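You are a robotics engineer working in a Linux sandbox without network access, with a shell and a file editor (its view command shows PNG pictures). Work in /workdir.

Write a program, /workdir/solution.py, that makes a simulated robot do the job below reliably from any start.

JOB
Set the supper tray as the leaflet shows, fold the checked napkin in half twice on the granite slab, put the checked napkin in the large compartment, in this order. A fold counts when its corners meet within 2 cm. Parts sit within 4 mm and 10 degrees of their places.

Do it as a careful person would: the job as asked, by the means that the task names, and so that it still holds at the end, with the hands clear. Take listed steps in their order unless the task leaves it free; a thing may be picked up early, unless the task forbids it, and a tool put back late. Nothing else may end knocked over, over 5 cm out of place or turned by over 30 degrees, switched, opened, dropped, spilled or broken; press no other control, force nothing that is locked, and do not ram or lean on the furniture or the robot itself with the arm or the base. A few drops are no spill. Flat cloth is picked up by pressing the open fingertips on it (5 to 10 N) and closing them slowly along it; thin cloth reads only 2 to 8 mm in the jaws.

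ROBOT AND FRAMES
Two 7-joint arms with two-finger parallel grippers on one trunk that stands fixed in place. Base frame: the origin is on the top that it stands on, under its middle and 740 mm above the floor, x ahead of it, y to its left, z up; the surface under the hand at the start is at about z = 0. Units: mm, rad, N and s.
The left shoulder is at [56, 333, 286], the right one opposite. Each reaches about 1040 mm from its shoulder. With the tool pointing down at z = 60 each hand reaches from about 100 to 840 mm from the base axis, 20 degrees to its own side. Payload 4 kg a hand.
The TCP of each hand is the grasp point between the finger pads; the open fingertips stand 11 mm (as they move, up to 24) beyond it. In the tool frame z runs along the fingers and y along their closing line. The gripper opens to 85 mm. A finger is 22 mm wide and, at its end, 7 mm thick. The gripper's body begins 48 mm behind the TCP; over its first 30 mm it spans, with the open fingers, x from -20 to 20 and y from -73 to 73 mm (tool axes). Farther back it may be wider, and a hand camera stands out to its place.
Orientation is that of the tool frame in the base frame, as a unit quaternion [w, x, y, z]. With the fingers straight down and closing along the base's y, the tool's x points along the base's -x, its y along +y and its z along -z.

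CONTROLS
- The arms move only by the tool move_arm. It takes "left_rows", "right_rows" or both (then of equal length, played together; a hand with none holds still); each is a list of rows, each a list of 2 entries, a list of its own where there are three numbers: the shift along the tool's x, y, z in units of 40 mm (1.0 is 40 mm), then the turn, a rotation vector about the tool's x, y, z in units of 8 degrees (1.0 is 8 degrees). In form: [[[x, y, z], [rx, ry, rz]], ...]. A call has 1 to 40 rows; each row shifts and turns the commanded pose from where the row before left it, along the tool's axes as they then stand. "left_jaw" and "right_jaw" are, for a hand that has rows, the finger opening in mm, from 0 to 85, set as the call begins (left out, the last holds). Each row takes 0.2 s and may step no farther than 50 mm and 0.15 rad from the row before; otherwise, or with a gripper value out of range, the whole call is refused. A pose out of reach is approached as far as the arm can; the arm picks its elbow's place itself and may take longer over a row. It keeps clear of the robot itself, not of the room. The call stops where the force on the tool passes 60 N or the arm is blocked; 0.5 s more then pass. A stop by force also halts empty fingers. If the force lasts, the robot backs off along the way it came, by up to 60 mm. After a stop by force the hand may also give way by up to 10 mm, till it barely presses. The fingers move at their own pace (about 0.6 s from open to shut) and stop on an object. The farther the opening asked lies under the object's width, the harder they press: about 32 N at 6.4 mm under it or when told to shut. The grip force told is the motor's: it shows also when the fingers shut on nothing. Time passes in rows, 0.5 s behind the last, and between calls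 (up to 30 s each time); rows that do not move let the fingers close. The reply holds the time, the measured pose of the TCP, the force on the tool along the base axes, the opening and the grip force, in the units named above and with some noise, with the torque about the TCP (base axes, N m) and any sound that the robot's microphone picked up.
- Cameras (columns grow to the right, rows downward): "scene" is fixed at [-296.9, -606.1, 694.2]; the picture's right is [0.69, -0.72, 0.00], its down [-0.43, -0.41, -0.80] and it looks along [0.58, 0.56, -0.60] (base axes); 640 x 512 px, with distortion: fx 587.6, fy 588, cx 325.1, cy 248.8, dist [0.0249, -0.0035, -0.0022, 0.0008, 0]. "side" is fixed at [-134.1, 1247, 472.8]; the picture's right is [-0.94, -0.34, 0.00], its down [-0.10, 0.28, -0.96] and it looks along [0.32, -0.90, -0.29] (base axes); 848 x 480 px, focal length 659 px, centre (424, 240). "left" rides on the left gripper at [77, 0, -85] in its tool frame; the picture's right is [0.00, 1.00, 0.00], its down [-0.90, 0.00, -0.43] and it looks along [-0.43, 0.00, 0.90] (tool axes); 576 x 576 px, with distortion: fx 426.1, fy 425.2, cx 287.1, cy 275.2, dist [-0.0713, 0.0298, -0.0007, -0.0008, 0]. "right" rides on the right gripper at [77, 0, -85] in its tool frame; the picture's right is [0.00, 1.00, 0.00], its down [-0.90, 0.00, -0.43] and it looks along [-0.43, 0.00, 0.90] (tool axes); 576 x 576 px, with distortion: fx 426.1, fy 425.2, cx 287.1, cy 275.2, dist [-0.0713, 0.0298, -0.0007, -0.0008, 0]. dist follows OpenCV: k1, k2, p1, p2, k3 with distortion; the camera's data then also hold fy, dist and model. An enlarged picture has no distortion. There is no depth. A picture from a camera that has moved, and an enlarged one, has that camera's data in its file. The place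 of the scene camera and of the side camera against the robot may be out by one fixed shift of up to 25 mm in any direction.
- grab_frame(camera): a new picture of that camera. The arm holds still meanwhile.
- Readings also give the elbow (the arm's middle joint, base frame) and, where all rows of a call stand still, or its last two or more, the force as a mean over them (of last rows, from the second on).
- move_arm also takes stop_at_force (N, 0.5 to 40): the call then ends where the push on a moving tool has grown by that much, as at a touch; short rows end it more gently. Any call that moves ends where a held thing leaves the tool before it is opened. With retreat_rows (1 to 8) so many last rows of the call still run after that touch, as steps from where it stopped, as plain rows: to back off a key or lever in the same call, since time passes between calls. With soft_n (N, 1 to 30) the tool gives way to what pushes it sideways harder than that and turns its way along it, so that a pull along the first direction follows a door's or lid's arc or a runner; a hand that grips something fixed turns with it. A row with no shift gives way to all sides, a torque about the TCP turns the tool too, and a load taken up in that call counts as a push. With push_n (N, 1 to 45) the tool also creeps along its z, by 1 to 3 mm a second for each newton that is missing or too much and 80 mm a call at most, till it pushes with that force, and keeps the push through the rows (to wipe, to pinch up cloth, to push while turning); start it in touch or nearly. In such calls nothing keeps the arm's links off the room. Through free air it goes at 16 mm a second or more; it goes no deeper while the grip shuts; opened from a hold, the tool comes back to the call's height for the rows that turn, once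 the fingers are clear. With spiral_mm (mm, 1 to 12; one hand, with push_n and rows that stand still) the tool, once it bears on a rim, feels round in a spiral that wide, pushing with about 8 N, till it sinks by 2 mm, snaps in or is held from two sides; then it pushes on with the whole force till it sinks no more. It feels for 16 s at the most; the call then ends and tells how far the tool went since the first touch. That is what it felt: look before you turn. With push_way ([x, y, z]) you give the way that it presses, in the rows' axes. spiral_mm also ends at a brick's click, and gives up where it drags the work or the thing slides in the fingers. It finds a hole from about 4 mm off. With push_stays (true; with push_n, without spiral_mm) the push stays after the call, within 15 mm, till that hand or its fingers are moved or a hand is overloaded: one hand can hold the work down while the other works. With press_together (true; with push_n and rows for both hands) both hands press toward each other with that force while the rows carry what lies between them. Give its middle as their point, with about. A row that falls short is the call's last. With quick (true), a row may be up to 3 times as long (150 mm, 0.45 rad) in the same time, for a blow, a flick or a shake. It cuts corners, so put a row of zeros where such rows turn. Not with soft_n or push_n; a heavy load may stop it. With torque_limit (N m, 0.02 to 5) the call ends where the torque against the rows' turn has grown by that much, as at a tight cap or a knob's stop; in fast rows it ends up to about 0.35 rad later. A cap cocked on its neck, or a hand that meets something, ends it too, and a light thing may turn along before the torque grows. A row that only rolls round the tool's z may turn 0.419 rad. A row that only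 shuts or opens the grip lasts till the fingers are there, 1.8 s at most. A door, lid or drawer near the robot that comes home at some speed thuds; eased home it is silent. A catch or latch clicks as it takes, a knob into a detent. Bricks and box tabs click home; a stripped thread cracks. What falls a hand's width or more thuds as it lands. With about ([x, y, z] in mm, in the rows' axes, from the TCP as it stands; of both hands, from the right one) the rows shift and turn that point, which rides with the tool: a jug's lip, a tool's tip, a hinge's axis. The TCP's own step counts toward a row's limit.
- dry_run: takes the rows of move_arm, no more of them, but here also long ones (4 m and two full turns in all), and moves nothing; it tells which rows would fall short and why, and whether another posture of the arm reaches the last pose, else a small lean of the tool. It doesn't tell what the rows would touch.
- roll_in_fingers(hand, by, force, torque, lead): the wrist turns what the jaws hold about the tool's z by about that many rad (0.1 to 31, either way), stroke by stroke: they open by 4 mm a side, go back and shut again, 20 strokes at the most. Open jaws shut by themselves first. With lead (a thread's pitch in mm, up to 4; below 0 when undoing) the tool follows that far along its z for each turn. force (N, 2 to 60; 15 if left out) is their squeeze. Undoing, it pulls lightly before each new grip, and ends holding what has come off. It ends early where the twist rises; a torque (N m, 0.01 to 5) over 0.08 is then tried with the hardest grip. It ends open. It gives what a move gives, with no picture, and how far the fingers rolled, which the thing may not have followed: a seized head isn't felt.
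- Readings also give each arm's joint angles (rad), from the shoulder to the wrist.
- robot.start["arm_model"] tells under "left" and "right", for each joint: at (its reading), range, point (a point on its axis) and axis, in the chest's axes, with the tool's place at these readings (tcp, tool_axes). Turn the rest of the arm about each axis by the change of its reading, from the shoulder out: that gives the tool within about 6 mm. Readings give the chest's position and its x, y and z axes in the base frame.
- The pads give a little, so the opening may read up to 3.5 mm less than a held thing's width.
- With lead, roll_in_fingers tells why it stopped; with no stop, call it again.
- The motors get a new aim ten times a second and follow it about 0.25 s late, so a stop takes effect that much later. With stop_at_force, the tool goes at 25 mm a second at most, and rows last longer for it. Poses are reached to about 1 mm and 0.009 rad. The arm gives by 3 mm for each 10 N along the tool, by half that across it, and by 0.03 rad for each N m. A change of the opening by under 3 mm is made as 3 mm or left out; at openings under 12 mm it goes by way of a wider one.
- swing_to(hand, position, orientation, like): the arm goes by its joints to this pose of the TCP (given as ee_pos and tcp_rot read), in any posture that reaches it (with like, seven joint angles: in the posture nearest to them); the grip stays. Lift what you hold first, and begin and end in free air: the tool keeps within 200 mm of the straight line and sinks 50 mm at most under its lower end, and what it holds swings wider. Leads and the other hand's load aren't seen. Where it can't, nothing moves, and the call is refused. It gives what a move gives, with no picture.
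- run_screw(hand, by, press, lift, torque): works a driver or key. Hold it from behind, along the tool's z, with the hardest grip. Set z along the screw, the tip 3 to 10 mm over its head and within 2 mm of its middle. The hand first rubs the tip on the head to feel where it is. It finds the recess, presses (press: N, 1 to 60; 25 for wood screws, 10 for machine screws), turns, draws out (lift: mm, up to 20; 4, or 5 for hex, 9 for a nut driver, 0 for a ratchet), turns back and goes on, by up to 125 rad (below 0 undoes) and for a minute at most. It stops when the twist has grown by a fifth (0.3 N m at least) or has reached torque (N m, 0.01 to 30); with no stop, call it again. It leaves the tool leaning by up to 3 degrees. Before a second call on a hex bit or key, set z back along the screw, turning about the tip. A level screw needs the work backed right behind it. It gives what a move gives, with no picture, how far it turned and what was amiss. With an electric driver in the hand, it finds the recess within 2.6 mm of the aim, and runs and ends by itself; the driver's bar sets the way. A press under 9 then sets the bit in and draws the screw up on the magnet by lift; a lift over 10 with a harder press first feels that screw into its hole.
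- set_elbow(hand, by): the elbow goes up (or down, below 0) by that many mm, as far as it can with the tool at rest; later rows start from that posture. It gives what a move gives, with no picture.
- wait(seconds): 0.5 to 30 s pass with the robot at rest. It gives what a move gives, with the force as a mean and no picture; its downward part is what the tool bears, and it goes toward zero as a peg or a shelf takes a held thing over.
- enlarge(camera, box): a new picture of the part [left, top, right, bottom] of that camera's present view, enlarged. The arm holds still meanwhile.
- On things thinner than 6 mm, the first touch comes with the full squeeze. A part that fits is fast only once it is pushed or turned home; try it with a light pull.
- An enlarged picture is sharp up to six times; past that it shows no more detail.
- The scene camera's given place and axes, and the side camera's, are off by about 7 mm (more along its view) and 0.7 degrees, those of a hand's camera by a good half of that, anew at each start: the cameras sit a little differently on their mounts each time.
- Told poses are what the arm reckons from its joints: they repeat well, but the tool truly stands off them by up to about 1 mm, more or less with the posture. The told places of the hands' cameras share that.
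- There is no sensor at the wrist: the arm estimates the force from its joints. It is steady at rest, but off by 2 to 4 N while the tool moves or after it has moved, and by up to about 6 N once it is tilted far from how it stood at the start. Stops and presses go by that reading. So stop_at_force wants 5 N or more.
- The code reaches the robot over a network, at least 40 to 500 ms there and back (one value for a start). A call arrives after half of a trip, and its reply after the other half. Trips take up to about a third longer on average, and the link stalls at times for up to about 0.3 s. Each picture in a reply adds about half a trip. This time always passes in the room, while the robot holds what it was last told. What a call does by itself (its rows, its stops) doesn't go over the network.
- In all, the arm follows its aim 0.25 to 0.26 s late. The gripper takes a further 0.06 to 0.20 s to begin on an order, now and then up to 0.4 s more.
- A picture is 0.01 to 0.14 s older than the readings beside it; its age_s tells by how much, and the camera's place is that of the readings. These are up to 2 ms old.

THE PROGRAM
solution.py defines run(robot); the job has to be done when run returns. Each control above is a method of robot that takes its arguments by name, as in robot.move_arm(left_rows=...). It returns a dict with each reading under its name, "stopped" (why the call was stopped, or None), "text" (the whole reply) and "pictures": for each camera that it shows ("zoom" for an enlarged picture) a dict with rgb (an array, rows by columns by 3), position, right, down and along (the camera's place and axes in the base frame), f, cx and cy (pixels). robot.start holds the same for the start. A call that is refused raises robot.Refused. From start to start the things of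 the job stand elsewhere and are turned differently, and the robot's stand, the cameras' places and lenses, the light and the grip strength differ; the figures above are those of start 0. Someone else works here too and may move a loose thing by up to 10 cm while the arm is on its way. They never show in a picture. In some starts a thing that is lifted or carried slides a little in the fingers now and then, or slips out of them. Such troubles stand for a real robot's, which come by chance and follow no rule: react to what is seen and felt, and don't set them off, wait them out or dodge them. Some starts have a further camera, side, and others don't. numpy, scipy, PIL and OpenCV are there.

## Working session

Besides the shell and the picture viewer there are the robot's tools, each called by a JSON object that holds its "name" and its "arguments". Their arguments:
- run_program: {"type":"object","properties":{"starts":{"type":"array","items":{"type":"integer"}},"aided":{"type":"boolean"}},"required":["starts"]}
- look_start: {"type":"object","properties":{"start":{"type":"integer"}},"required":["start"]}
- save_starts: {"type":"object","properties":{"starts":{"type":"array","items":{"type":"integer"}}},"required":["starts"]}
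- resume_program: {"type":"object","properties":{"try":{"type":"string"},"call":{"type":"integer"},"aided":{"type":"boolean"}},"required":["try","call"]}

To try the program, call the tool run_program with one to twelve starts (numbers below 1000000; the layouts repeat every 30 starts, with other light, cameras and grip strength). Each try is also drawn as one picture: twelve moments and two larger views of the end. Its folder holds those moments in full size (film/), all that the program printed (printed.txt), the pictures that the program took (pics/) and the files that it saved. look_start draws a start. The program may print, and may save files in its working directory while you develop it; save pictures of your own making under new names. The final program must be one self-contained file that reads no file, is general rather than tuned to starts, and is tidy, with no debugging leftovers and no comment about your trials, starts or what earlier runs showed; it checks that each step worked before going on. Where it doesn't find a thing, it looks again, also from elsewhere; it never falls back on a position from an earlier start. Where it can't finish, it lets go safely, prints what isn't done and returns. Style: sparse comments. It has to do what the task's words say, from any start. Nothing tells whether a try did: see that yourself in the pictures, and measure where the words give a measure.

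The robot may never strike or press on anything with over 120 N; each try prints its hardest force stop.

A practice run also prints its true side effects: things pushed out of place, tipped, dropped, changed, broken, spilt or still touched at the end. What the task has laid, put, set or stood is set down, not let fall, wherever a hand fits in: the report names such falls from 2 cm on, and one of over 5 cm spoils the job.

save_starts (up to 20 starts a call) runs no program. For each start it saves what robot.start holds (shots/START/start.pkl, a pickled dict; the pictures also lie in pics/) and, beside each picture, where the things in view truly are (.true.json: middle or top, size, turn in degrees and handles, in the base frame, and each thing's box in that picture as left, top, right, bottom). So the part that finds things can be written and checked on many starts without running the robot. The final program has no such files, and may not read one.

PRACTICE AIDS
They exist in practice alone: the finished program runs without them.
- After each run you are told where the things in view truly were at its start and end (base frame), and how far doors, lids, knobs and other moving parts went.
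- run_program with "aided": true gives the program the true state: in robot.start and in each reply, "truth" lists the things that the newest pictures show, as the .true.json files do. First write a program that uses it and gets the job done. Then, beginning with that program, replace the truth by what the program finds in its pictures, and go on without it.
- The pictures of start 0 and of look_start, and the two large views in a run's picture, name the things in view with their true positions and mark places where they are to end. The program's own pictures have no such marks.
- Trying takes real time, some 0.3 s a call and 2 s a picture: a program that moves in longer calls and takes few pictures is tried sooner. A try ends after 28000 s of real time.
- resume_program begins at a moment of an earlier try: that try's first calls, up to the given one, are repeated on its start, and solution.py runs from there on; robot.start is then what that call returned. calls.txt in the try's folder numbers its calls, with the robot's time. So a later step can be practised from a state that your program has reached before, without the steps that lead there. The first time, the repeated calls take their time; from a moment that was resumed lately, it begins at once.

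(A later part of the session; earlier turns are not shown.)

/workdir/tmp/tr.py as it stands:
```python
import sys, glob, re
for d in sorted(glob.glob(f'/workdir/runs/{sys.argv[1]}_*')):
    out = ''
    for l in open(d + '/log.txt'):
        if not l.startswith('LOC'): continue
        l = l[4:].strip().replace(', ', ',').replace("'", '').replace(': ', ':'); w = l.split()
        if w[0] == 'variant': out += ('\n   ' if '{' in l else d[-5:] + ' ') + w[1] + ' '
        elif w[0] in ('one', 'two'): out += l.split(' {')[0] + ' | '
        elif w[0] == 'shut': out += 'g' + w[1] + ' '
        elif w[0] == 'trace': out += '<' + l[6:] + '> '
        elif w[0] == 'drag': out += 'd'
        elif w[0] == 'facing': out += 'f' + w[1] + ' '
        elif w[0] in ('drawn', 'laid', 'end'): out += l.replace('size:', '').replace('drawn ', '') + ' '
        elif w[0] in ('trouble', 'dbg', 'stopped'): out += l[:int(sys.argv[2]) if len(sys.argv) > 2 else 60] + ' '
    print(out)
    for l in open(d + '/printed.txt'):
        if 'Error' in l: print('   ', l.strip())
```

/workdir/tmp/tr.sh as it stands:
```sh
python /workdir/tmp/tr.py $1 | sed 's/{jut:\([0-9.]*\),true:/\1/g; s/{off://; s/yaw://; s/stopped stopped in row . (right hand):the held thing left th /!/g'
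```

```bash
cd /workdir; for r in 058 059; do echo "== $r"; bash tmp/tr.sh $r | cut -c1-330; done 2>&1 | head -120; ls dev; cat dev/w4.py | head -70
```

```text
== 058
13681 1 dg1.5 one [1,9] [1,7] t24 | ddg2.0 two [-3,-2] [6,0] [-5,2] sp 11 t50 | d
   {jut:16,zoom:1} [1,4] [-4,-3] [5,3] sp 11 t39 14.4[(10,11),(9,10),(14,10),(5,9)]} f179 g2.4 laid [0,0] [-4,-9] [60,92] sp 119 t40 [11,-5],35,[182,164]} 
13713 3 dg1.7 one [-2,6] [4,3] t25 | ddg1.9 two [-2,1] [4,-4] [0,1] sp 8 t34 | d
   {jut:22,zoom:1} [2,0] [-5,0] [1,0] sp 7 t34 21.6[(18,10),(16,10),(23,8),(17,7)]} f179 g3.1 laid [2,1] [0,1] [0,1] sp 2 t35 [21,2],45,[158,161]} 
   {jut:28} dd[3,1] [1,0] [2,1] sp 3 t35 27.4[(28,9),(25,8),(27,5),(26,1)]} f179 g3.1 laid [2,0] [-4,0] [15,3] sp 19 t36 [12,-1],-41,[159,164]} 
   {jut:16,zoom:1} d[4,0] [-1,-1] [33,2] sp 34 t36 12.8[(13,11),(9,10),(14,3),(-20,9)]} f-133 g3.1 laid [-1,-1] [-10,-10] [9,21] sp 36 t29 [18,-8],9,[162,166]} 
13763 23 dg1.6 one [-1,9] [-3,8] t26 | ddg1.9 two [-4,3] [-2,-2] [-11,-7] sp 13 t31 | d
   {jut:28,zoom:1} [4,1] [0,3] [4,14] sp 15 t33 24.9[(25,10),(21,9),(25,7),(21,6)]} f-91 g8.0 d[4,-4] [5,-3] [28,8] sp 29 t34 31.8[(42,4),(38,1),(37,1),(14,1)]} f-91 g3.2 laid [1,-1] [3,0] [31,7] sp 32 t36 [4,3],-29,[160,159]} 
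   {jut:16} d[5,-1] [6,0] [30,9] sp 32 t36 12.7[(22,12),(17,4),(16,5),(-9,9)]} f-91 g3.5 laid [11,-3] [22,2] [34,13] sp 37 t34 [10,-3],-26,[160,159]} 
13770 0 dg1.6 one [-3,4] [8,1] t26 | ddg2.0 two [2,5] [3,2] [-2,9] sp 9 t31 | d
   {jut:16,zoom:1} [0,-5] [-2,-3] [5,-8] sp 9 t32 14.5[(34,2),(34,2),(36,1),(29,1)]} f-91 g3.2 laid [1,-8] [4,-13] [9,-19] sp 21 t32 [7,4],-24,[156,159]} 
   {jut:22} d[1,-8] [5,-12] [9,-17] sp 19 t32 18.6[(42,1),(41,2),(37,1),(33,1)]} f-91 g3.6 laid [1,-9] [6,-9] [66,-16] sp 68 t33 [0,2],-22,[159,159]} 
13802 2 dg1.6 one [-7,5] [0,2] t25 | dddg2.0 two [-2,9] [1,3] [-4,1] sp 9 t30 | d
   {jut:22,zoom:1} [7,-5] [1,-4] [3,0] sp 9 t30 21.8[(19,9),(12,10),(18,8),(16,7)]} f-90 g3.2 laid [6,-5] [4,-3] [24,6] sp 25 t30 [19,5],-43,[161,160]} 
   {jut:28} d[6,-5] [6,-3] [28,6] sp 29 t30 26.8[(35,8),(29,9),(29,1),(7,1)]} f-91 g3.6 laid [3,-5] [12,2] [46,1] sp 46 t28 [9,6],-38,[161,159]} 
13843 13 ddg1.6 one [-2,6] [2,5] t26 | ddg2.1 two [-1,6] [-2,0] [-8,1] sp 9 t32 | d
   {jut:28,zoom:1} d[3,-5] [2,-1] [9,1] sp 9 t32 25.8[(52,2),(49,1),(50,1),(43,1)]} f-91 g2.3 [2,-7] [4,-7] [3,3] sp 10 t32 32.5[(57,1),(55,2),(53,1),(53,1)]} f-91 g3.6 laid [18,-18] [24,-15] [32,13] sp 35 t40 [-6,5],-20,[149,157]} 
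   {jut:16} d[20,-14] [27,-11] [29,19] sp 35 t40 15.2[(31,9),(11,8),(4,8),(2,9)]} f-91 g2.9 laid [25,-12] [23,-9] [22,-18] sp 28 t37 [-1,-7],-14,[149,159]} 
   {jut:22,zoom:1} dd[28,-2] [32,5] [34,-3] sp 34 t47 24.7[(22,11),(-6,17),(-10,9),(-12,9)]} f-46 g3.1 laid [-4,-15] [17,-4] [10,-9] sp 24 t35 [13,0],14,[158,146]} 
13867 7 dg1.7 one [-2,6] [0,6] t26 | ddg2.1 two [-2,5] [1,3] [-6,0] sp 8 t31 | d
   {jut:16,zoom:1} d[5,-3] [1,-4] [6,2] sp 8 t31 14.9[(29,8),(24,8),(28,6),(23,4)]} f-91 g3.1 laid [5,-1] [10,5] [24,14] sp 28 t30 [13,4],-34,[157,160]} 
   {jut:22} ddd[4,0] [6,4] [30,17] sp 34 t26 22.3[(21,23),(17,21),(15,8),(-9,9)]} f-91 g2.3 d[5,-2] [7,-2] [1,13] sp 16 t26 30.2[(40,9),(35,9),(33,1),(39,1)]} f-91 g4.0 laid [4,1] [-4,6] [49,20] sp 55 t29 [2,-1],-38,[159,162]} 
13896 6 dg1.5 one [0,7] [4,5] t25 | ddg2.1 two [0,0] [7,-6] [1,-1] sp 9 t65 | d
   {jut:22,zoom:1} [0,0] [-10,1] [-1,1] sp 10 t51 20.8[(12,11),(12,10),(22,8),(13,7)]} f179 g10.5 d[1,-2] [4,0] [22,0] sp 22 t48 26.6[(24,14),(23,13),(20,1),(2,1)]} f179 g3.6 laid [-1,0] [-4,-2] [43,5] sp 47 t43 [21,3],-44,[162,159]} 
13924 4 dddg1.5 one [0,4] [10,2] t27 | ddg2.0 two [14,7] [14,0] [15,20] sp 25 t37 | d
   {jut:28,zoom:1} [-5,-14] [-10,-9] [2,-24] sp 24 t38 24.8[(15,10),(20,9),(25,7),(13,7)]} f179 g2.9 laid [-5,-16] [-7,-15] [3,-26] sp 26 t37 [17,3],-45,[162,159]} 
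   {jut:16} d[-6,-16] [-7,-15] [2,-27] sp 27 t37 15.2[(7,11),(12,11),(13,5),(4,8)]} f179 g2.9 laid [-11,-17] [-16,-16] [76,47] sp 112 t36 [8,0],32,[196,156]} 
13961 11 dg1.6 one [-4,8] [-3,7] t25 | ddg2.0 two [-5,5] [-1,3] [-8,-3] sp 9 t30 | d
   {jut:16,zoom:1} [7,-2] [3,-3] [4,7] sp 10 t31 19.5[(17,10),(10,10),(15,9),(13,6)]} f-91 g3.2 laid [7,-1] [4,-5] [26,2] sp 26 t34 [17,-2],-41,[159,158]} 
   {jut:22} d[7,-1] [6,-3] [25,6] sp 26 t34 25.4[(26,6),(19,7),(20,1),(1,1)]} f-92 g4.0 laid [6,-2] [5,-8] [15,1] sp 15 t30 [14,5],41,[161,157]} 
   {jut:28,zoom:1} d[5,-4] [3,-8] [29,-1] sp 29 t30 27.4[(34,10),(29,9),(31,1),(5,1)]} f-46 g3.2 laid [-2,-3] [-4,4] [4,-14] sp 20 t27 [2,2],19,[158,163]} 
13985 5 dg1.7 one [5,8] [4,7] t25 | ddg1.9 two [-1,-6] [8,-10] [-3,-6] sp 13 t36 | d
   {jut:22,zoom:1} [-3,5] [-13,3] [-2,7] sp 13 t38 22.9[(10,11),(13,10),(23,8),(12,7)]} f179 g2.9 laid [-6,3] [-14,2] [15,8] sp 30 t31 [23,0],44,[164,161]} 
   {jut:28} d[-5,3] [-11,2] [16,8] sp 28 t31 26.6[(12,12),(18,10),(24,1),(-3,9)]} f180 g3.1 laid [-8,2] [-19,8] [28,3] sp 47 t31 [21,9],35,[168,162]} 
14018 8 dg1.7 one [-4,6] [-1,5] t26 | ddg1.9 two [-4,5] [1,1] [-7,-4] sp 9 t29 | d!
   {jut:28,zoom:1} [7,-1] [0,-2] [3,7] sp 9 t29 27.9[(27,9),(21,9),(28,7),(24,4)]} f-91 g9.1 d[1,-2] [0,-3] [35,-2] sp 35 t32 33.6[(37,1),(36,2),(37,1),(2,1)]} f-91 g3.6 laid [-1,-6] [-2,-8] [43,0] sp 46 t29 [8,6],-32,[161,158]} 
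== 059
14041 1 dg1.6 one [1,5] [8,3] t27 | ddg2.1 two [1,-2] [9,-4] [3,6] sp 12 t42 | d
   {jut:11,inset:42} d[0,-4] [-2,-12] [7,-6] sp 12 t43 10.8[(8,12),(8,11),(10,10),(1,9)]} f179 g2.8 laid [-1,-5] [-7,-11] [5,-7] sp 13 t47 [-1,26],-2,[115,161]} 
14073 3 ddg1.5 one [-1,8] [5,5] t25 | ddg2.0 two [-2,-2] [8,-10] [2,-4] sp 13 t58 | d
   {jut:14,inset:42} d[-1,2] [-9,-8] [-3,-2] sp 13 t55 13.0[(8,11),(9,10),(17,9),(11,8)]} f179 g3.2 laid [-3,0] [-15,-8] [-3,-3] sp 17 t46 [-6,16],-2,[145,163]} 
   {jut:17,inset:52} d!d[-1,-1] [-12,-11] [-1,-3] sp 16 t43 16.5[(5,12),(6,11),(17,9),(6,8)]} f179 g3.2 laid [-1,0] [-16,-10] [0,-2] sp 19 t37 [5,1],11,[165,144]} 
   {jut:11,inset:62} d[-2,2] [-18,-2] [1,3] sp 20 t41 9.9[(5,11),(7,10),(23,5),(4,8)]} f-91 g2.4 dd[-2,1] [-19,0] [-2,3] sp 19 t38 15.7[(8,10),(10,10),(27,4),(10,8)]} f-91 g3.2 laid [0,-1] [6,-18] [-1,0] sp 19 t36 [6,-7],7,[153,165]} 
14123 23 dg1.5 one [-6,6] [2,4] t26 | ddg2.1 two [-2,6] [-1,2] [-8,2] sp 8 t32 | d
   {jut:17,inset:42} d[7,1] [3,1] [3,7] sp 8 t33 16.6[(19,8),(12,9),(16,7),(16,5)]} f-91 g10.8 ddd[7,-1] [4,0] [4,6] sp 8 t33 18.9[(22,6),(15,7),(18,5),(18,3)]} f-91 g4.8 dd[8,-6] [8,-5] [8,-1] sp 10 t34 12.0[(18,2),(10,9),(10,8),(10,6)]} f-91 g4.8 dtrouble no grip 
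14130 0 dg1.6 one [-4,5] [3,3] t26 | ddg2.0 two [0,6] [-3,-3] [-8,-3] sp 12 t31 | d
   {jut:11,inset:52} dd[6,-2] [-2,3] [0,8] sp 12 t32 10.0[(13,11),(7,10),(15,9),(13,8)]} f-91 g2.8 laid [6,-3] [-1,3] [1,9] sp 13 t36 [5,2],2,[158,161]} 
   {jut:14,inset:62} d[7,-3] [0,2] [1,8] sp 13 t36 11.8[(18,10),(11,9),(18,6),(17,6)]} f-91 g2.8 laid [6,-5] [0,-1] [5,5] sp 10 t35 [5,1],3,[158,161]} 
   {jut:17,inset:42} d[6,-5] [0,-1] [4,5] sp 10 t36 16.2[(21,10),(15,9),(21,7),(17,7)]} f-91 g3.2 laid [5,-4] [2,-1] [9,1] sp 9 t30 [0,-1],2,[166,157]} 
14162 2 dg1.6 one [-4,8] [-3,6] t25 | ddg2.1 two [-4,5] [0,-1] [-7,-6] sp 11 t29 | d!
   {jut:14,inset:52} d[5,3] [0,0] [-3,8] sp 9 t29 13.1[(16,10),(11,10),(16,8),(19,5)]} f-91 g3.1 laid [4,2] [-1,1] [-2,11] sp 11 t25 [3,2],2,[160,158]} 
   {jut:17,inset:62} dd[4,2] [-1,1] [-1,11] sp 11 t29 17.0[(25,8),(21,8),(26,6),(26,3)]} f-91 g3.1 laid [3,0] [-4,5] [1,13] sp 13 t34 [9,2],6,[163,158]} 
   {jut:11,inset:42} dd[3,-1] [-2,-2] [4,3] sp 8 t27 12.8[(22,8),(19,8),(24,3),(18,1)]} f-91 g10.9 ddd[0,1] [-4,-2] [1,0] sp 5 t28 13.6[(19,4),(19,3),(23,1),(18,1)]} f-91 g9.9 ddd[5,-4] [3,-10] [6,-5] sp 10 t29 8.8[(18,3),(13,5),(15,1),(12,2)]} f-91 g8.3 dtrouble no grip 
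14203 13 dg1.5 one [-2,6] [1,5] t26 | ddg2.5 two [-3,2] [-25,-9] [-32,-9] sp 34 t30 | d
   {jut:17,inset:52} d[3,3] [-5,26] [-4,33] sp 33 t28 15.6[(12,10),(9,7),(17,8),(17,7)]} f-91 g4.0 laid [4,1] [-5,25] [-3,34] sp 34 t28 [12,-5],5,[160,165]} 
14227 7 dg1.5 one [-5,8] [-5,6] t25 | ddg2.0 two [0,7] [-5,1] [-13,-5] sp 18 t36 | d
   {jut:11,inset:62} d[8,-2] [3,3] [-2,11] sp 16 t36 10.8[(16,11),(8,10),(13,8),(18,6)]} f-91 g2.8 laid [10,-3] [0,6] [-3,15] sp 22 t33 [5,-3],-3,[161,145]} 
   {jut:14,inset:42} d[9,-4] [-1,5] [-3,15] sp 22 t33 13.6[(18,11),(9,10),(18,8),(20,6)]} f-91 g2.8 laid [9,-5] [1,4] [14,22] sp 27 t35 [6,-1],4,[140,159]} 
   {jut:17,inset:52} dddd[18,-4] [9,-5] [4,5] sp 18 t30 16.2[(5,11),(-13,12),(-4,12),(1,9)]} f-91 g2.8 laid [13,-3] [7,-2] [5,9] sp 14 t46 [5,-31],-13,[165,113]} 
14256 6 dg1.5 one [4,9] [3,7] t24 | ddg1.9 two [-3,-5] [6,-9] [-7,-5] sp 14 t33 | d
   {jut:14,inset:62} d[-5,2] [-9,-7] [-4,6] sp 14 t32 14.4[(10,11),(15,8),(19,6),(14,6)]} f180 g3.3 laid [-4,0] [-9,-8] [-2,10] sp 19 t31 [9,6],1,[161,161]} 
   {jut:17,inset:42} d[-3,0] [-9,-8] [-2,10] sp 19 t31 16.2[(13,10),(16,7),(22,4),(15,5)]} f180 g3.0 laid [0,-3] [-196,6] t45 [-21,17],1,[117,195]} 
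14284 4 dddg1.6 one [2,4] [12,1] t27 | ddg1.9 two [2,-2] [6,-1] [4,14] sp 16 t33 | d
   {jut:17,inset:62} d[-2,-3] [0,-8] [14,-5] sp 16 t32 18.1[(20,10),(22,8),(19,8),(6,8)]} f179 g12.0 dd[-2,-6] [0,-10] [14,-8] sp 16 t32 20.5[(21,7),(23,4),(21,4),(7,8)]} f179 g3.5 laid [-2,-4] [1,-6] [119,11] sp 122 t39 [0,1],4,[164,150]} 
14321 11 dg1.5 one [-7,3] [7,0] t26 | ddg1.9 two [1,8] [-2,5] [-5,9] sp 10 t32 | d
   {jut:11,inset:42} dd[7,-2] [4,1] [9,4] sp 10 t33 11.5[(17,10),(10,10),(13,9),(8,8)]} f-90 g2.7 laid [8,-3] [3,1] [8,0] sp 9 t30 [5,1],7,[160,159]} 
   {jut:14,inset:52} dd[11,-8] [8,-8] [12,-10] sp 16 t32 14.2[(21,9),(10,9),(13,8),(9,8)]} f-90 g2.3 dd[9,-7] [5,-5] [8,-7] sp 11 t31 19.4[(30,7),(21,8),(25,6),(22,5)]} f-90 g2.7 laid [9,-7] [5,-7] [7,-3] sp 11 t31 [6,5],7,[163,159]} 
   {jut:17,inset:62} d[7,-8] [3,-8] [5,-4] sp 11 t32 16.7[(32,1),(25,5),(29,2),(27,1)]} f-90 g3.0 laid [1,-5] [2,-5] [5,3] sp 9 t31 [8,4],8,[161,156]} 
14345 5 dg1.5 one [-2,5] [5,2] t26 | ddg1.9 two [-1,1] [2,-9] [-2,-1] sp 10 t47 | d
   {jut:14,inset:42} dd[2,0] [-8,-4] [0,0] sp 11 t48 13.3[(10,11),(8,10),(18,9),(10,8)]} f179 g2.7 laid [3,-3] [-15,-1] [-4,2] sp 18 t46 [-5,18],3,[165,118]} 
14378 8 dg1.6 one [-6,6] [-2,4] t25 | ddg2.0 two [-2,8] [0,3] [-8,-3] sp 13 t35 | d
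   {jut:17,inset:42} d[8,-1] [3,-1] [-1,7] sp 12 t35 16.7[(20,9),(12,10),(17,9),(21,5)]} f-91 g3.2 laid [8,-5] [2,4] [10,14] sp 19 t29 [6,-3],7,[159,159]} 
   {jut:11,inset:52} dd[7,-5] [4,-1] [8,6] sp 11 t28 11.3[(22,10),(15,9),(18,5),(14,7)]} f-91 g2.8 laid [4,-3] [3,-1] [48,26] sp 55 t41 [0,9],6,[150,164]} 
a_motion.py
b_view.py
c_cloth.py
d_parts.py
e_setting.py
f_table.py
g_napkin.py
h_run.py
kin_test.py
v1.py
w0.py
w1.py
w2.py
w3.py
w4.py
w5.py
x1.py
x10.py
x11.py
x12.py
x13.py
x14.py
x15.py
x16.py
x17.py
x18.py
x19.py
x2.py
x20.py
x21.py
x22.py
x3.py
x4.py
x5.py
x6.py
x7.py
x8.py
x9.py
xl.py
xlib.py
xm.py
xn.py
xp.py
y0.py
y1.py
y2.py
y3.py
y4.py
y5.py
y6.py
yq.py
z0.py
z1.py
z2.py
z3.py
z4.py
z5.py
z6.py
TUNE = dict(jut=22, deep=12, jaw=40, press=70, high=300, zoom=0, back=0, tend=28)
DR = [0]
_drag = Napkin.drag
def _drag2(N, *a, **k):
    log('LOC drag'); return _drag(N, *a, **k)
Napkin.drag = _drag2
def draw_corner(N, want, press):
    for left in range(3, -1, -1):
        N.see_rim(6); inward = N.inward; tip = N.corner(-inward)
        jut, spin = (N.rim - tip) @ inward, wrap(heading(-inward) - heading(tip - N.centre))
        if abs(jut - want) < 3.5 and abs(spin) < 10 or not left: return tip + jut * inward, jut
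        point = tip + press * unit(N.centre - tip)
        shift = (N.rim - point) @ inward + press - want; shift = (shift + np.sign(shift)) * inward
        N.drag(point, shift, [np.cross(UP, inward)], [spin])
        N.look(N.centre + shift - 30 * inward, 420)
def swivel_corner(N, side, leeway, jut):
    inward, yaw = N.inward, N.outline.yaw
    def strain(spot):
        poses = (scoop(spot, inward)[1], tips_at(spot + 30 * inward, 0, 0), tips_at(spot + 150 * inward, heading(inward), 0, 0))
        return max(map(N.hand.chain.stretch, poses)) + norm(spot - N.rim) / 1000
    goal = min((N.rim + by * N.aside for by in np.linspace(-leeway, leeway, 9)), key=strain)
    arm = N.corner(side) - N.centre
    goal, spin = goal + (norm(arm) - jut) * inward, wrap(heading(-inward) - heading(arm))
    N.drag(N.centre, goal - N.centre, [way(yaw + 45), way(yaw + 135)], [spin, spin - 360 * np.sign(spin)] if abs(spin) > 120 else [spin])
    N.look(goal - 30 * inward, 420)
def lay3(self, box, facings, foot, jut):
    chain, inward, options = self.hand.chain, self.inward, []
    arm = foot + TUNE['deep'] * inward - self.centre; high = TUNE['high']; hang = 115 + norm(arm)
    skew = wrap(heading(arm) - heading(-inward))
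    for facing, flip, lean in product(facings, (90, -90), (TUNE['tend'], 16, 6)):
        end = box + (norm(arm) - TUNE['back']) * way(facing)
        lift = [chain.eased(tips_at(at(foot + far * inward, z), heading(-inward), flip, tilt)) for far, z, tilt in ((15, 60, 35), (45, 120, 20), (90, 195, 0), (140, high, 0))]
        down = [chain.eased(tips_at(at(end - far * way(facing), z + box[2]), facing - skew, flip, min(tilt, lean))) for far, z, tilt in ((hang + 40, high, 0), (hang + 40, hang + 45, 0), (hang + 17, hang + 15, 0), (140, 134, 0), (80, 72, 5), (40, 40, 12), (12, 22, 22), (0, 14, 28))]
        if min(norm((p - chain.base)[:2]) for p, _ in subdivide(lift[-1], down, 40)) > 190:
            options.append((abs(wrap(facing - heading(-inward))) / 400 + (28 - lean) / 60, scoop(foot, inward, jut, -flip, TUNE['jaw'], TUNE['deep']) + lift + down))
    C = own()[self.order][[2, 0, 1, 3]]
    _note(self, 'drawn', jut=round(float(jut), 1), true=[(int(round((self.rim - c) @ inward)), int(round(c[2]))) for c in C]); self.C0 = own()
    return options
def transport(N, box, facings):
    hand, jaw = N.hand, TUNE['jaw']
    for more in (0, 5):
        path = N.reach(lay3(N, box, facings, *draw_corner(N, TUNE['jut'] + more, TUNE['press'])), jaw, ('tray',))
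        hand.move(path[1:2], step=15, settle=1); hand.move(path[2:5], step=3); hand.stay(jaw=0); log('LOC shut', hand.gap)
        if 2.3 < hand.gap < 4.5: break
        hand.stay(jaw=jaw); hand.move(path[3::-1], step=6); N.look(N.centre, 420)
    else: raise Trouble('no grip')
    if TUNE['zoom']:
        for a, b in ((5, 9), (9, 11), (11, 13), (13, 14), (14, 17)):
            hand.move(path[a:b], step=25); TAG[0] = 'z'; zoom_at(hand, 'scene', at(hand.pose[0], max(hand.pose[0][2] - 110, 30)), 380)
    else: hand.move(path[5:], step=25)
    hand.stay(jaw=22); p, r = hand.pose
    hand.move([(p + 8 * UP - 12 * r[:, 2], r), (p + 70 * UP - 25 * r[:, 2], r)], step=25)
    N.look(box, 330); f = way(heading(path[-1][0] - path[-6][0])); off = at(TRUTH['checked napkin']['centre'], 0) - box
    _note(N, 'laid', off=ri([off @ f, off @ np.cross(UP, f)]), yaw=ri((N.outline.yaw - N.room.tray[2] + 45) % 90 - 45), size=ri(N.outline.size))
def series(N, variants):
    base = dict(TUNE); TUNE.update(variants[0])
    swivel_corner(N, N.inward - N.aside, 50, TUNE['jut'])
    for i, v in enumerate(variants):
        TUNE.clear(); TUNE.update(base); TUNE.update(v); log('LOC variant', v)
        box = at(N.centre, 2); box += (125 - (box - N.rim) @ N.inward) * N.inward
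        if i < len(variants) - 1: transport(N, box, [heading(-N.inward)])
        else: transport(N, N.room.on_tray(COMPARTMENT), N.room.tray[2] + np.array([45, 135, -45, -135]))
        if not os.environ.get('MOCK') and (spread() > 35 or N.outline.size.min() < 140): return
def run(robot):
    T = setup2(robot); N = Napkin(T); log('LOC variant', start_no() % 30); i = (start_no() - 13680) // 30 % 12
    j = (16, 22, 28)
    try: N.first_fold(); N.second_fold(); series(N, [dict(jut=j[i % 3], zoom=1), dict(jut=j[(i + 1) % 3]), dict(jut=j[(i + 2) % 3], zoom=1)])
    except Trouble as e: log('LOC trouble', e)
```

```bash
cd /workdir; grep -l -i "spine" dev/*.py old/* 2>/dev/null; ls -d runs/0[2-5]* | sed 's/runs\///; s/_start.*//' | uniq -c | tr '\n' ' '; for f in $(grep -l -i "spine" dev/*.py); do echo "--- $f"; grep -i -n "spine" $f | cut -c1-220 | head -5; done; ls -la --time-style=full-iso dev/[yzw]*.py | awk '{print $7,$9}' | cut -c1-8,19- | tr '\n' ' '; for r in $(seq -w 030 051); do d=$(ls -d runs/${r}_* 2>/dev/null| head -1); [ -n "$d" ] && echo -n "$r:$(date -r $d/calls.txt +%H:%M) "; done
```

```text
     12 020      12 021      12 022       1 023      12 024      12 025       2 026       8 027       6 028       2 029       2 030       6 031      12 032      12 033       6 034      12 035      12 036      12 037       1 038      12 039      12 040       2 041       6 042      12 043      12 044      12 045      12 046      12 047      12 048      12 049      12 050      12 051      12 052       8 053       1 054       1 055       1 056       1 057      12 058      12 059 13:10:16 dev/w0.py 13:10:16 dev/w1.py 13:49:37 dev/w2.py 14:06:58 dev/w3.py 15:06:38 dev/w4.py 16:34:40 dev/w5.py 09:55:00 dev/y0.py 07:59:22 dev/y1.py 09:02:35 dev/y2.py 09:34:08 dev/y3.py 09:49:39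 dev/y4.py 09:55:00 dev/y5.py 10:05:28 dev/y6.py 09:55:00 dev/yq.py 12:16:15 dev/z0.py 10:25:52 dev/z1.py 10:52:25 dev/z2.py 11:03:30 dev/z3.py 11:21:26 dev/z4.py 11:27:47 dev/z5.py 12:44:53 dev/z6.py 030:00:00 031:00:00 032:00:00 033:00:00 034:00:00 035:00:00 036:00:00 037:00:00 038:00:00 039:00:00 040:00:00 041:00:00 042:00:00 043:00:00 044:00:00 045:00:00 046:00:00 047:00:00 048:00:00 049:00:00 050:00:00 051:00:00 
```

```bash
cd /workdir; for r in $(seq -w 034 051); do echo "== $r $(ls -d runs/${r}_* | wc -l)"; for d in $(ls -d runs/${r}_* | head -2); do grep -h '^LOC' $d/log.txt 2>/dev/null | tr '\n' '|' | sed 's/LOC //g' | cut -c1-330; echo; done; done 2>&1 | head -80; cat dev/z5.py dev/z6.py | cut -c1-260
```

```text
== 034 6
variant 8|use  ('right', array([ 356.4, -223.4,   -0.9]), array([ 3.6, -0.9, -5.7, -0. ,  0.2,  0. ])) #8|try 42 0 s -120 over 3.9 z [9. 9.] gap 0.9 top 50.0 Fz 2.8 after 11.0|unreachable 30|try 42 1 s -40 over 3.5 z [9. 9.] gap 0.0 top 11.0 Fz 3.3 after 11.0|unreachable 30|try 15 1 s -80 over 2.1 z [9. 9.] gap 0.0 top 11.0 Fz 2

variant 13|use  ('right', array([ 356.1, -221.3,   -0.9]), array([-1.5,  0.7,  1.1,  0.2,  0.2,  0. ])) #8|stopped stopped in row 2 (right hand): the held thing left the tool; the commanded pose is now the measured one|try 42 0 s -120 over 12.2 z [9. 8.] gap 1.5 top 57.0 Fz -1.0 after 11.0|unreachable 30|try 42 1 s -40 over 10.9

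== 035 12
variant {'du': 8, 'dv': -1} (35, 11)|use  ('right', array([ 356.9, -224. ,   -0.9]), array([ 4.3, -3.4, -7.1,  0.1, -0.3, -0. ])) #8|vis [[-3, 1], [-1, 3], [-1, 3], [1, 3]] K3 [-4, 325]|shut [[19, -10], [320, -11], [-12, 304], [311, 312]] top 24 [31, -314] [9, -324] sp 458 {'gap': 4.8, 't': (38, 30)}|held [[41, 241], [306, 322],

variant {'du': 8, 'dv': -1, 'tilts': ((38, 0),), 'hend': 18} (60, 11)|use  ('right', array([ 357.5, -223.3,   -0.7]), array([ 2. , -2.9, -2.1, -0.2, -0. ,  0. ])) #10|vis [[-3, -1], [-1, 2], [-2, 1], [0, 2]] K3 [-4, 326]|shut [[23, -10], [321, -10], [-11, 305], [312, 314]] top 23 [33, -315] [9, -324] sp 457 {'gap': 1.9, 't': (38

== 036 12
variant 74 [1, 2, 0, 3]|moved leaflet [644. 390. 133. -91.   0.] [ 646. -390.  133.  -91.    0.] call 2 move_arm [-44.2 715.6 349.8]|use  ('right', array([ 357.1, -436. ,   -0.9]), array([ 1.6, -3.6, -5.3, -0.2, -0.2, -0. ])) #8|shut [[16, -15], [317, -7], [-19, 303], [304, 316]] top 23 [35, -318] [14, -324] sp 457 {'gap': 2.0, 

variant 74 [1, 2, 0, 3]|use  ('right', array([ 357. , -434.1,   -0.7]), array([-1.6,  0. , -4.5,  0.1, -0.2, -0. ])) #10|shut [[19, -15], [318, -13], [-14, 302], [309, 311]] top 23 [34, -317] [10, -324] sp 457 {'gap': 2.0, 't': (38, 30)}|try 2 (38, 30) [16, -39] [-1, 4] back [1, 68] [-29, 115] [0, -9] |try 7 (38, 30) [18, -58] [

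== 037 12
variant {}|use  ('right', array([355. , 130.4,  -0.9]), array([-1.6, -0.1, -5.1, -0. ,  0.3,  0. ])) #8|

variant {'tilt2': 0}|use  ('right', array([357.1, 200.9,  -1. ]), array([ 1.8,  1.3,  3.7, -0.1, -0. , -0. ])) #7|

== 038 1
variant {}|use  ('right', array([355.4, 130.7,  -0.9]), array([-1.7, -0.9, -5. , -0.1,  0.3,  0. ])) #8|shut [2.1, 2.1] 1-3 [-288, -12] 2-4 [-282, -5] top 25 |held [2.1, 2.1] 1-3 [-40, -6] 2-4 [-36, 0] top 35 |one  1-3 [-16, -9] 2-4 [-13, 1] top 27 |before [23.9] 1-3 [-16, -8] 2-4 [-13, 2] top 27 {'hang': np.float64(9.5), 'rimer

== 039 12
variant {'mode': 'scoop'}|use  ('right', array([356.6, 130.1,  -0.6]), array([ 2.8, -0.7,  1.6,  0.5,  0.4,  0.1])) #8|shut [1.9, 1.9] 1-3 [-289, -12] 2-4 [-285, -6] top 25 |held [1.9, 1.9] 1-3 [-39, -8] 2-4 [-34, -3] top 36 |one  1-3 [-14, -9] 2-4 [-14, 0] top 29 |before [23.7] 1-3 [-13, -9] 2-4 [-13, -1] top 29 {'hang': 9.0, '

variant {'depth': 40}|use  ('right', array([355.2, 201. ,  -1.3]), array([-3. ,  0.8,  4.8,  0.4, -0.1, -0. ])) #7|shut [2.0, 2.0] 1-3 [-288, -8] 2-4 [-285, -3] top 25 |held [2.0, 2.0] 1-3 [-41, -6] 2-4 [-34, 3] top 37 |one  1-3 [-21, -6] 2-4 [-15, 2] top 26 |stopped stopped in row 2 (right hand): the held thing left the tool; t

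== 040 12
variant {}|use  ('right', array([ 358.3, -435.5,   -0.9]), array([ 0.3, -0.5,  1.8,  0. , -0.1,  0. ])) #8|shut [1.9] 1-3 [-316, -30] 2-4 [-324, -3] top 23 |held [1.9] 1-3 [-79, -19] 2-4 [-117, 13] top 36 |one  1-3 [-8, -12] 2-4 [-118, 13] top 36 |

variant {'quick': 1, 'step': 100, 'n': 6}|use  ('right', array([ 357.3, -435.6,   -0.6]), array([ 1.4,  3. , -6. ,  0. ,  0.2,  0. ])) #8|shut [2.6] 1-3 [-317, -28] 2-4 [-324, -3] top 24 |held [2.0] 1-3 [-80, -19] 2-4 [-113, 11] top 34 |one  1-3 [-10, -10] 2-4 [-113, 12] top 34 |

== 041 2
use  ('right', array([ 357.7, -434.6,   -1.4]), array([-2.3, -5. ,  4.5,  0.2, -0.2, -0. ])) #10|shut [2.0] 1-3 [-312, -32] 2-4 [-324, -5] top 23 |step 0 tip [47, -49, 36] [[12, -13, 38], [-10, -294, 10], [312, 32, 9], [314, -291, 9]] top 45.0|step 1 tip [73, -58, 54] [[94, 1, 68], [-10, -289, 13], [312, 32, 9], [314, -291, 9]] 

use  ('right', array([ 356.5, -223.6,   -0.9]), array([-3.3,  7. ,  8.3, -0.1,  0. , -0. ])) #8|shut [2.0] 1-3 [-317, -33] 2-4 [-324, -7] top 23 |step 0 tip [51, -52, 36] [[18, -11, 45], [-5, -294, 9], [317, 33, 9], [319, -290, 9]] top 47.0|step 1 tip [77, -60, 54] [[95, 4, 54], [-5, -288, 12], [317, 33, 9], [318, -290, 9]] top 

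== 042 6
variant {'f': 3}|use  ('right', array([ 355.4, -435.5,   -0.6]), array([-1. , -0.1, -3.4,  0.1,  0.3,  0. ])) #8|shut [1.9] 1-3 [-314, -28] 2-4 [-324, -2] top 23 |part [[-31, -81, 13], [-175, -359, 9], [0, 0, 9], [0, -323, 9]] top 27|shut-b 0.0 [[-29, -81, 13], [-174, -356, 8], [0, 0, 9], [7, -323, 9]] top 30|held-b [[-29, -81, 

variant {'f': 4}|use  ('right', array([ 356.9, -434. ,   -0.8]), array([-4. ,  3.2,  2.6,  0.5, -0.2, -0. ])) #8|shut [2.0] 1-3 [-315, -33] 2-4 [-324, -7] top 23 |part [[-26, -60, 13], [-155, -353, 9], [0, 0, 9], [-8, -322, 9]] top 33|shut-b 0.0 [[-25, -60, 13], [-151, -354, 8], [0, 0, 9], [-5, -322, 9]] top 32|held-b [[-25, -60

== 043 12
variant {}|use  ('right', array([ 356.6, -436.2,   -1.1]), array([ 1.7,  0.4,  1.6, -0. ,  0.1, -0. ])) #8|tilts [37, 37, 38, 38, 37, 38, 37, 30]|shut [2.0] 1-3 [-324, 12] 2-4 [-317, 35] top 23 |peeled [[-7, 25, 25], [224, 227, 47]] top 49|swung [[10, 223, 10], [306, 260, 21]] top 36|one  1-3 [-100, -7] 2-4 [-2, 17] top 30 |

variant {'p': 50, 'phi': 26}|use  ('right', array([ 356.5, -436. ,   -1. ]), array([ 1. ,  0.6, -0.2, -0.1,  0. ,  0. ])) #8|tilts [37, 37, 37, 37, 38, 37, 37, 30]|shut [1.9] 1-3 [-324, 15] 2-4 [-317, 40] top 23 |peeled [[7, 25, 22], [203, 250, 48]] top 49|swung [[-1, 264, 10], [304, 262, 13]] top 33|one  1-3 [-59, 5] 2-4 [0, 14

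== 044 12
variant {'p': 100, 'phi': 36, 'h': 14}|use  ('right', array([ 356.4, -435.8,   -1.2]), array([-2.7,  1.1,  1.5, -0.1, -0.3, -0. ])) #8|tilts [37, 38, 38, 38, 37, 38, 37, 29]|shut [2.0] 1-3 [-317, 31] 2-4 [-324, 6] top 23 |peeled [[188, 270, 50], [319, 0, 11]] top 50|swung [[13, 261, 20], [317, 334, 9]] top 33|one  1-3 [-3, 5] 2-

variant {'p': 100, 'phi': 36, 'h': 10}|use  ('right', array([ 356.3, -434.7,   -0.7]), array([-0.5,  1.5, -7.8,  0.1, -0.3, -0. ])) #8|tilts [37, 37, 38, 37, 38, 38, 37, 30]|shut [2.1] 1-3 [-317, 28] 2-4 [-324, 4] top 23 |peeled [[182, 273, 45], [320, 1, 12]] top 45|swung [[11, 262, 24], [320, 292, 10]] top 35|one  1-3 [-3, 5] 2

== 045 12
variant 0 {}|use  ('right', array([356.9, 130.8,  -1.3]), array([ 1.6, -1.7, -9.4, -0.1,  0.2,  0. ])) #9|shut [2.1, 2.1] 1-3 [-296, -10] 2-4 [-296, -2] top 24 |held [2.1, 2.1] 1-3 [-26, -5] 2-4 [-28, 1] top 36 |one  1-3 [-1, -3] 2-4 [13, 3] top 28 |before [24.4] 1-3 [-1, -2] 2-4 [14, 2] top 27 {'hang': 8.7, 'rimerr': -1.6, 'tru

variant 1 {}|use  ('right', array([ 357.2, -434.9,   -1. ]), array([-0.7, -0.2, -2.5, -0.1,  0.3,  0. ])) #8|shut [2.1] 1-3 [-324, 11] 2-4 [-317, 33] top 23 |held [2.1] 1-3 [7, -4] 2-4 [-48, 11] top 36 |one  1-3 [7, -4] 2-4 [-3, 8] top 26 |before [24.0] 1-3 [7, -4] 2-4 [-3, 5] top 26 {'hang': 10.2, 'rimerr': -0.4, 'true': [19, 2

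== 046 12
variant 0 {'g2': 0.33, 'edge': 3, 'back2': 40, 'last': 0, 'eu': -8}|use  ('right', array([356.7, 129.7,  -0.3]), array([-2.6, -0.1,  8. , -0.3, -0.4,  0. ])) #7|shut [1.5, 2.0] 1-3 [-289, -15] 2-4 [-287, -4] top 24 |held [1.5, 2.0] 1-3 [-42, -11] 2-4 [-26, 0] top 40 |one  1-3 [-25, -15] 2-4 [-36, 6] top 34 |

variant 1 {'g2': 0.33, 'edge': 3, 'back2': 40, 'last': 0, 'eu': -8}|use  ('right', array([ 356.9, -434.4,   -0.8]), array([-1.1,  0.2, -5.1, -0. , -0.1, -0. ])) #10|shut [2.1] 1-3 [-324, 9] 2-4 [-315, 32] top 22 |held [2.1] 1-3 [1, 0] 2-4 [-52, 18] top 36 |one  1-3 [2, 0] 2-4 [-1, 13] top 26 |before [24.0] 1-3 [2, 0] 2-4 [-1, 12

== 047 12
variant 0 {}|use  ('right', array([356.5, 129.9,  -1.1]), array([-2.4,  0.7,  3.9, -0.4,  0.2,  0. ])) #8|flat t11 |trouble the napkin's edge is out of reach|

variant 1 {}|use  ('right', array([ 356. , -434.5,   -1.2]), array([-2.9, -1.1,  1.6,  0.2, -0.1, -0. ])) #8|flat t11 |before1 t11 {'rim': -29.9, 'jut': [35, 49]}|shut1 t11 {'gap': 0.0, 'eased': 0.29}|held1 [-322, 6] [-321, 7] t11 {'gap': 0.0}|one [-322, 6] [-321, 7] t11 {'size': [319, 312]}|

== 048 12
variant 0 {}|use  ('right', array([354.8, 130.8,  -0.9]), array([-2.2, -2.3, -4.6,  0. , -0. , -0. ])) #8|flat t11 |dbg right clear [151, 151, 144, 143, 141, 133, 118, 132, 126, 116, 150, 177, 131, 87, 44, 2, 19, 46, 41, 32, 32, 43] strain [0.0, 0.0, 0.0, 0.0, 0.0, 0.0, 0.37, 0.45, 0.5, 0.54, 0.54, 0.54, 0.54, 0.54, 0.54, 0.54, 

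variant 1 {}|use  ('right', array([ 355.4, -434.6,   -1.1]), array([-1. ,  1.3, -4.4, -0. ,  0.2,  0. ])) #8|flat t11 |before1 t11 {'rim': -3.0, 'jut': [15, 14]}|shut1 t28 {'gap': 1.5, 'eased': 0.73}|held1 [-9, 1] [17, -6] t35 {'gap': 1.5}|one [-3, -1] [17, -5] t28 {'size': [317, 158]}|turned [-2, 3] [-9, -24] t25 {'yaw': 2.0}|b

== 049 12
variant 0 {}|use  ('right', array([355.5, 129.3,  -0.7]), array([-1.3,  1.7, -9.2,  0.2, -0.3, -0. ])) #9|flat t11 |before1 t10 {'rim': -1.2, 'jut': [9, 16]}|shut1 t32 {'gap': 1.5, 'eased': 0.12}|held1 [-8, 7] [2, 4] t36 {'gap': 1.5}|one [-2, 5] [2, 5] t26 {'size': [161, 318]}|turned [6, 4] [5, -2] t25 {'yaw': -3.3}|before2 [5, 

variant 1 {}|moved leaflet [644. 390. 133. -91.   0.] [ 646. -390.  133.  -91.    0.] call 2 move_arm [-44.1 716.5 349.3]|use  ('right', array([ 356.6, -436. ,   -0.9]), array([-0.6, -2.3, -0.1,  0.2, -0.1, -0. ])) #8|flat t11 |before1 t11 {'rim': -1.6, 'jut': [14, 18]}|shut1 t30 {'gap': 1.6, 'eased': 0.76}|held1 [-13, 13] [11, 

== 050 12
variant 0 {'a2': 68}|use  ('right', array([357.5, 130.3,  -1.2]), array([-1.1,  0.8,  2.5, -0.3,  0. , -0. ])) #7|flat t11 |before1 t10 {'rim': -1.3, 'jut': [10, 13]}|shut1 t33 {'gap': 1.7, 'eased': 0.12}|held1 [-9, 10] [-2, 7] t37 {'gap': 1.7}|one [-3, 8] [-3, 7] t25 {'size': [160, 319]}|turned [7, 4] [7, 3] t25 {'yaw': -3.5}|b
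def run(robot):
    v = V[(start_no()//30) % len(V)]; TUNE.update(v); log('LOC variant', start_no() % 30, v); whole(robot, TUNE.get('steps', 3))
SHOTS = ()
def run(robot):
    T = setup2(robot); N = Napkin(T); n = start_no()//30; log('LOC variant', start_no() % 30)
    try:
        N.first_fold(); N.note('one')
        N.second_fold(); N.note('two')
        if spread() > 35 and not os.environ.get('MOCK'): return
        N.swivel(N.inward, 160, 80)
        for i in range(4):
            TUNE.update(V[(n + i) % len(V)]); log('LOC variant', V[(n + i) % len(V)])
            box = at(N.outline.centre, 2); box += (125 - (box - N.rim) @ N.inward)*N.inward
            try: N.lay(box, [heading(-N.inward)])
            except Trouble as e: log('LOC trouble', e)
            N.look(box, 330, CLOTH + 4); N.note('end')
            if spread() > 35 and not os.environ.get('MOCK'): return
    except Trouble as e: log('LOC trouble', e)
```

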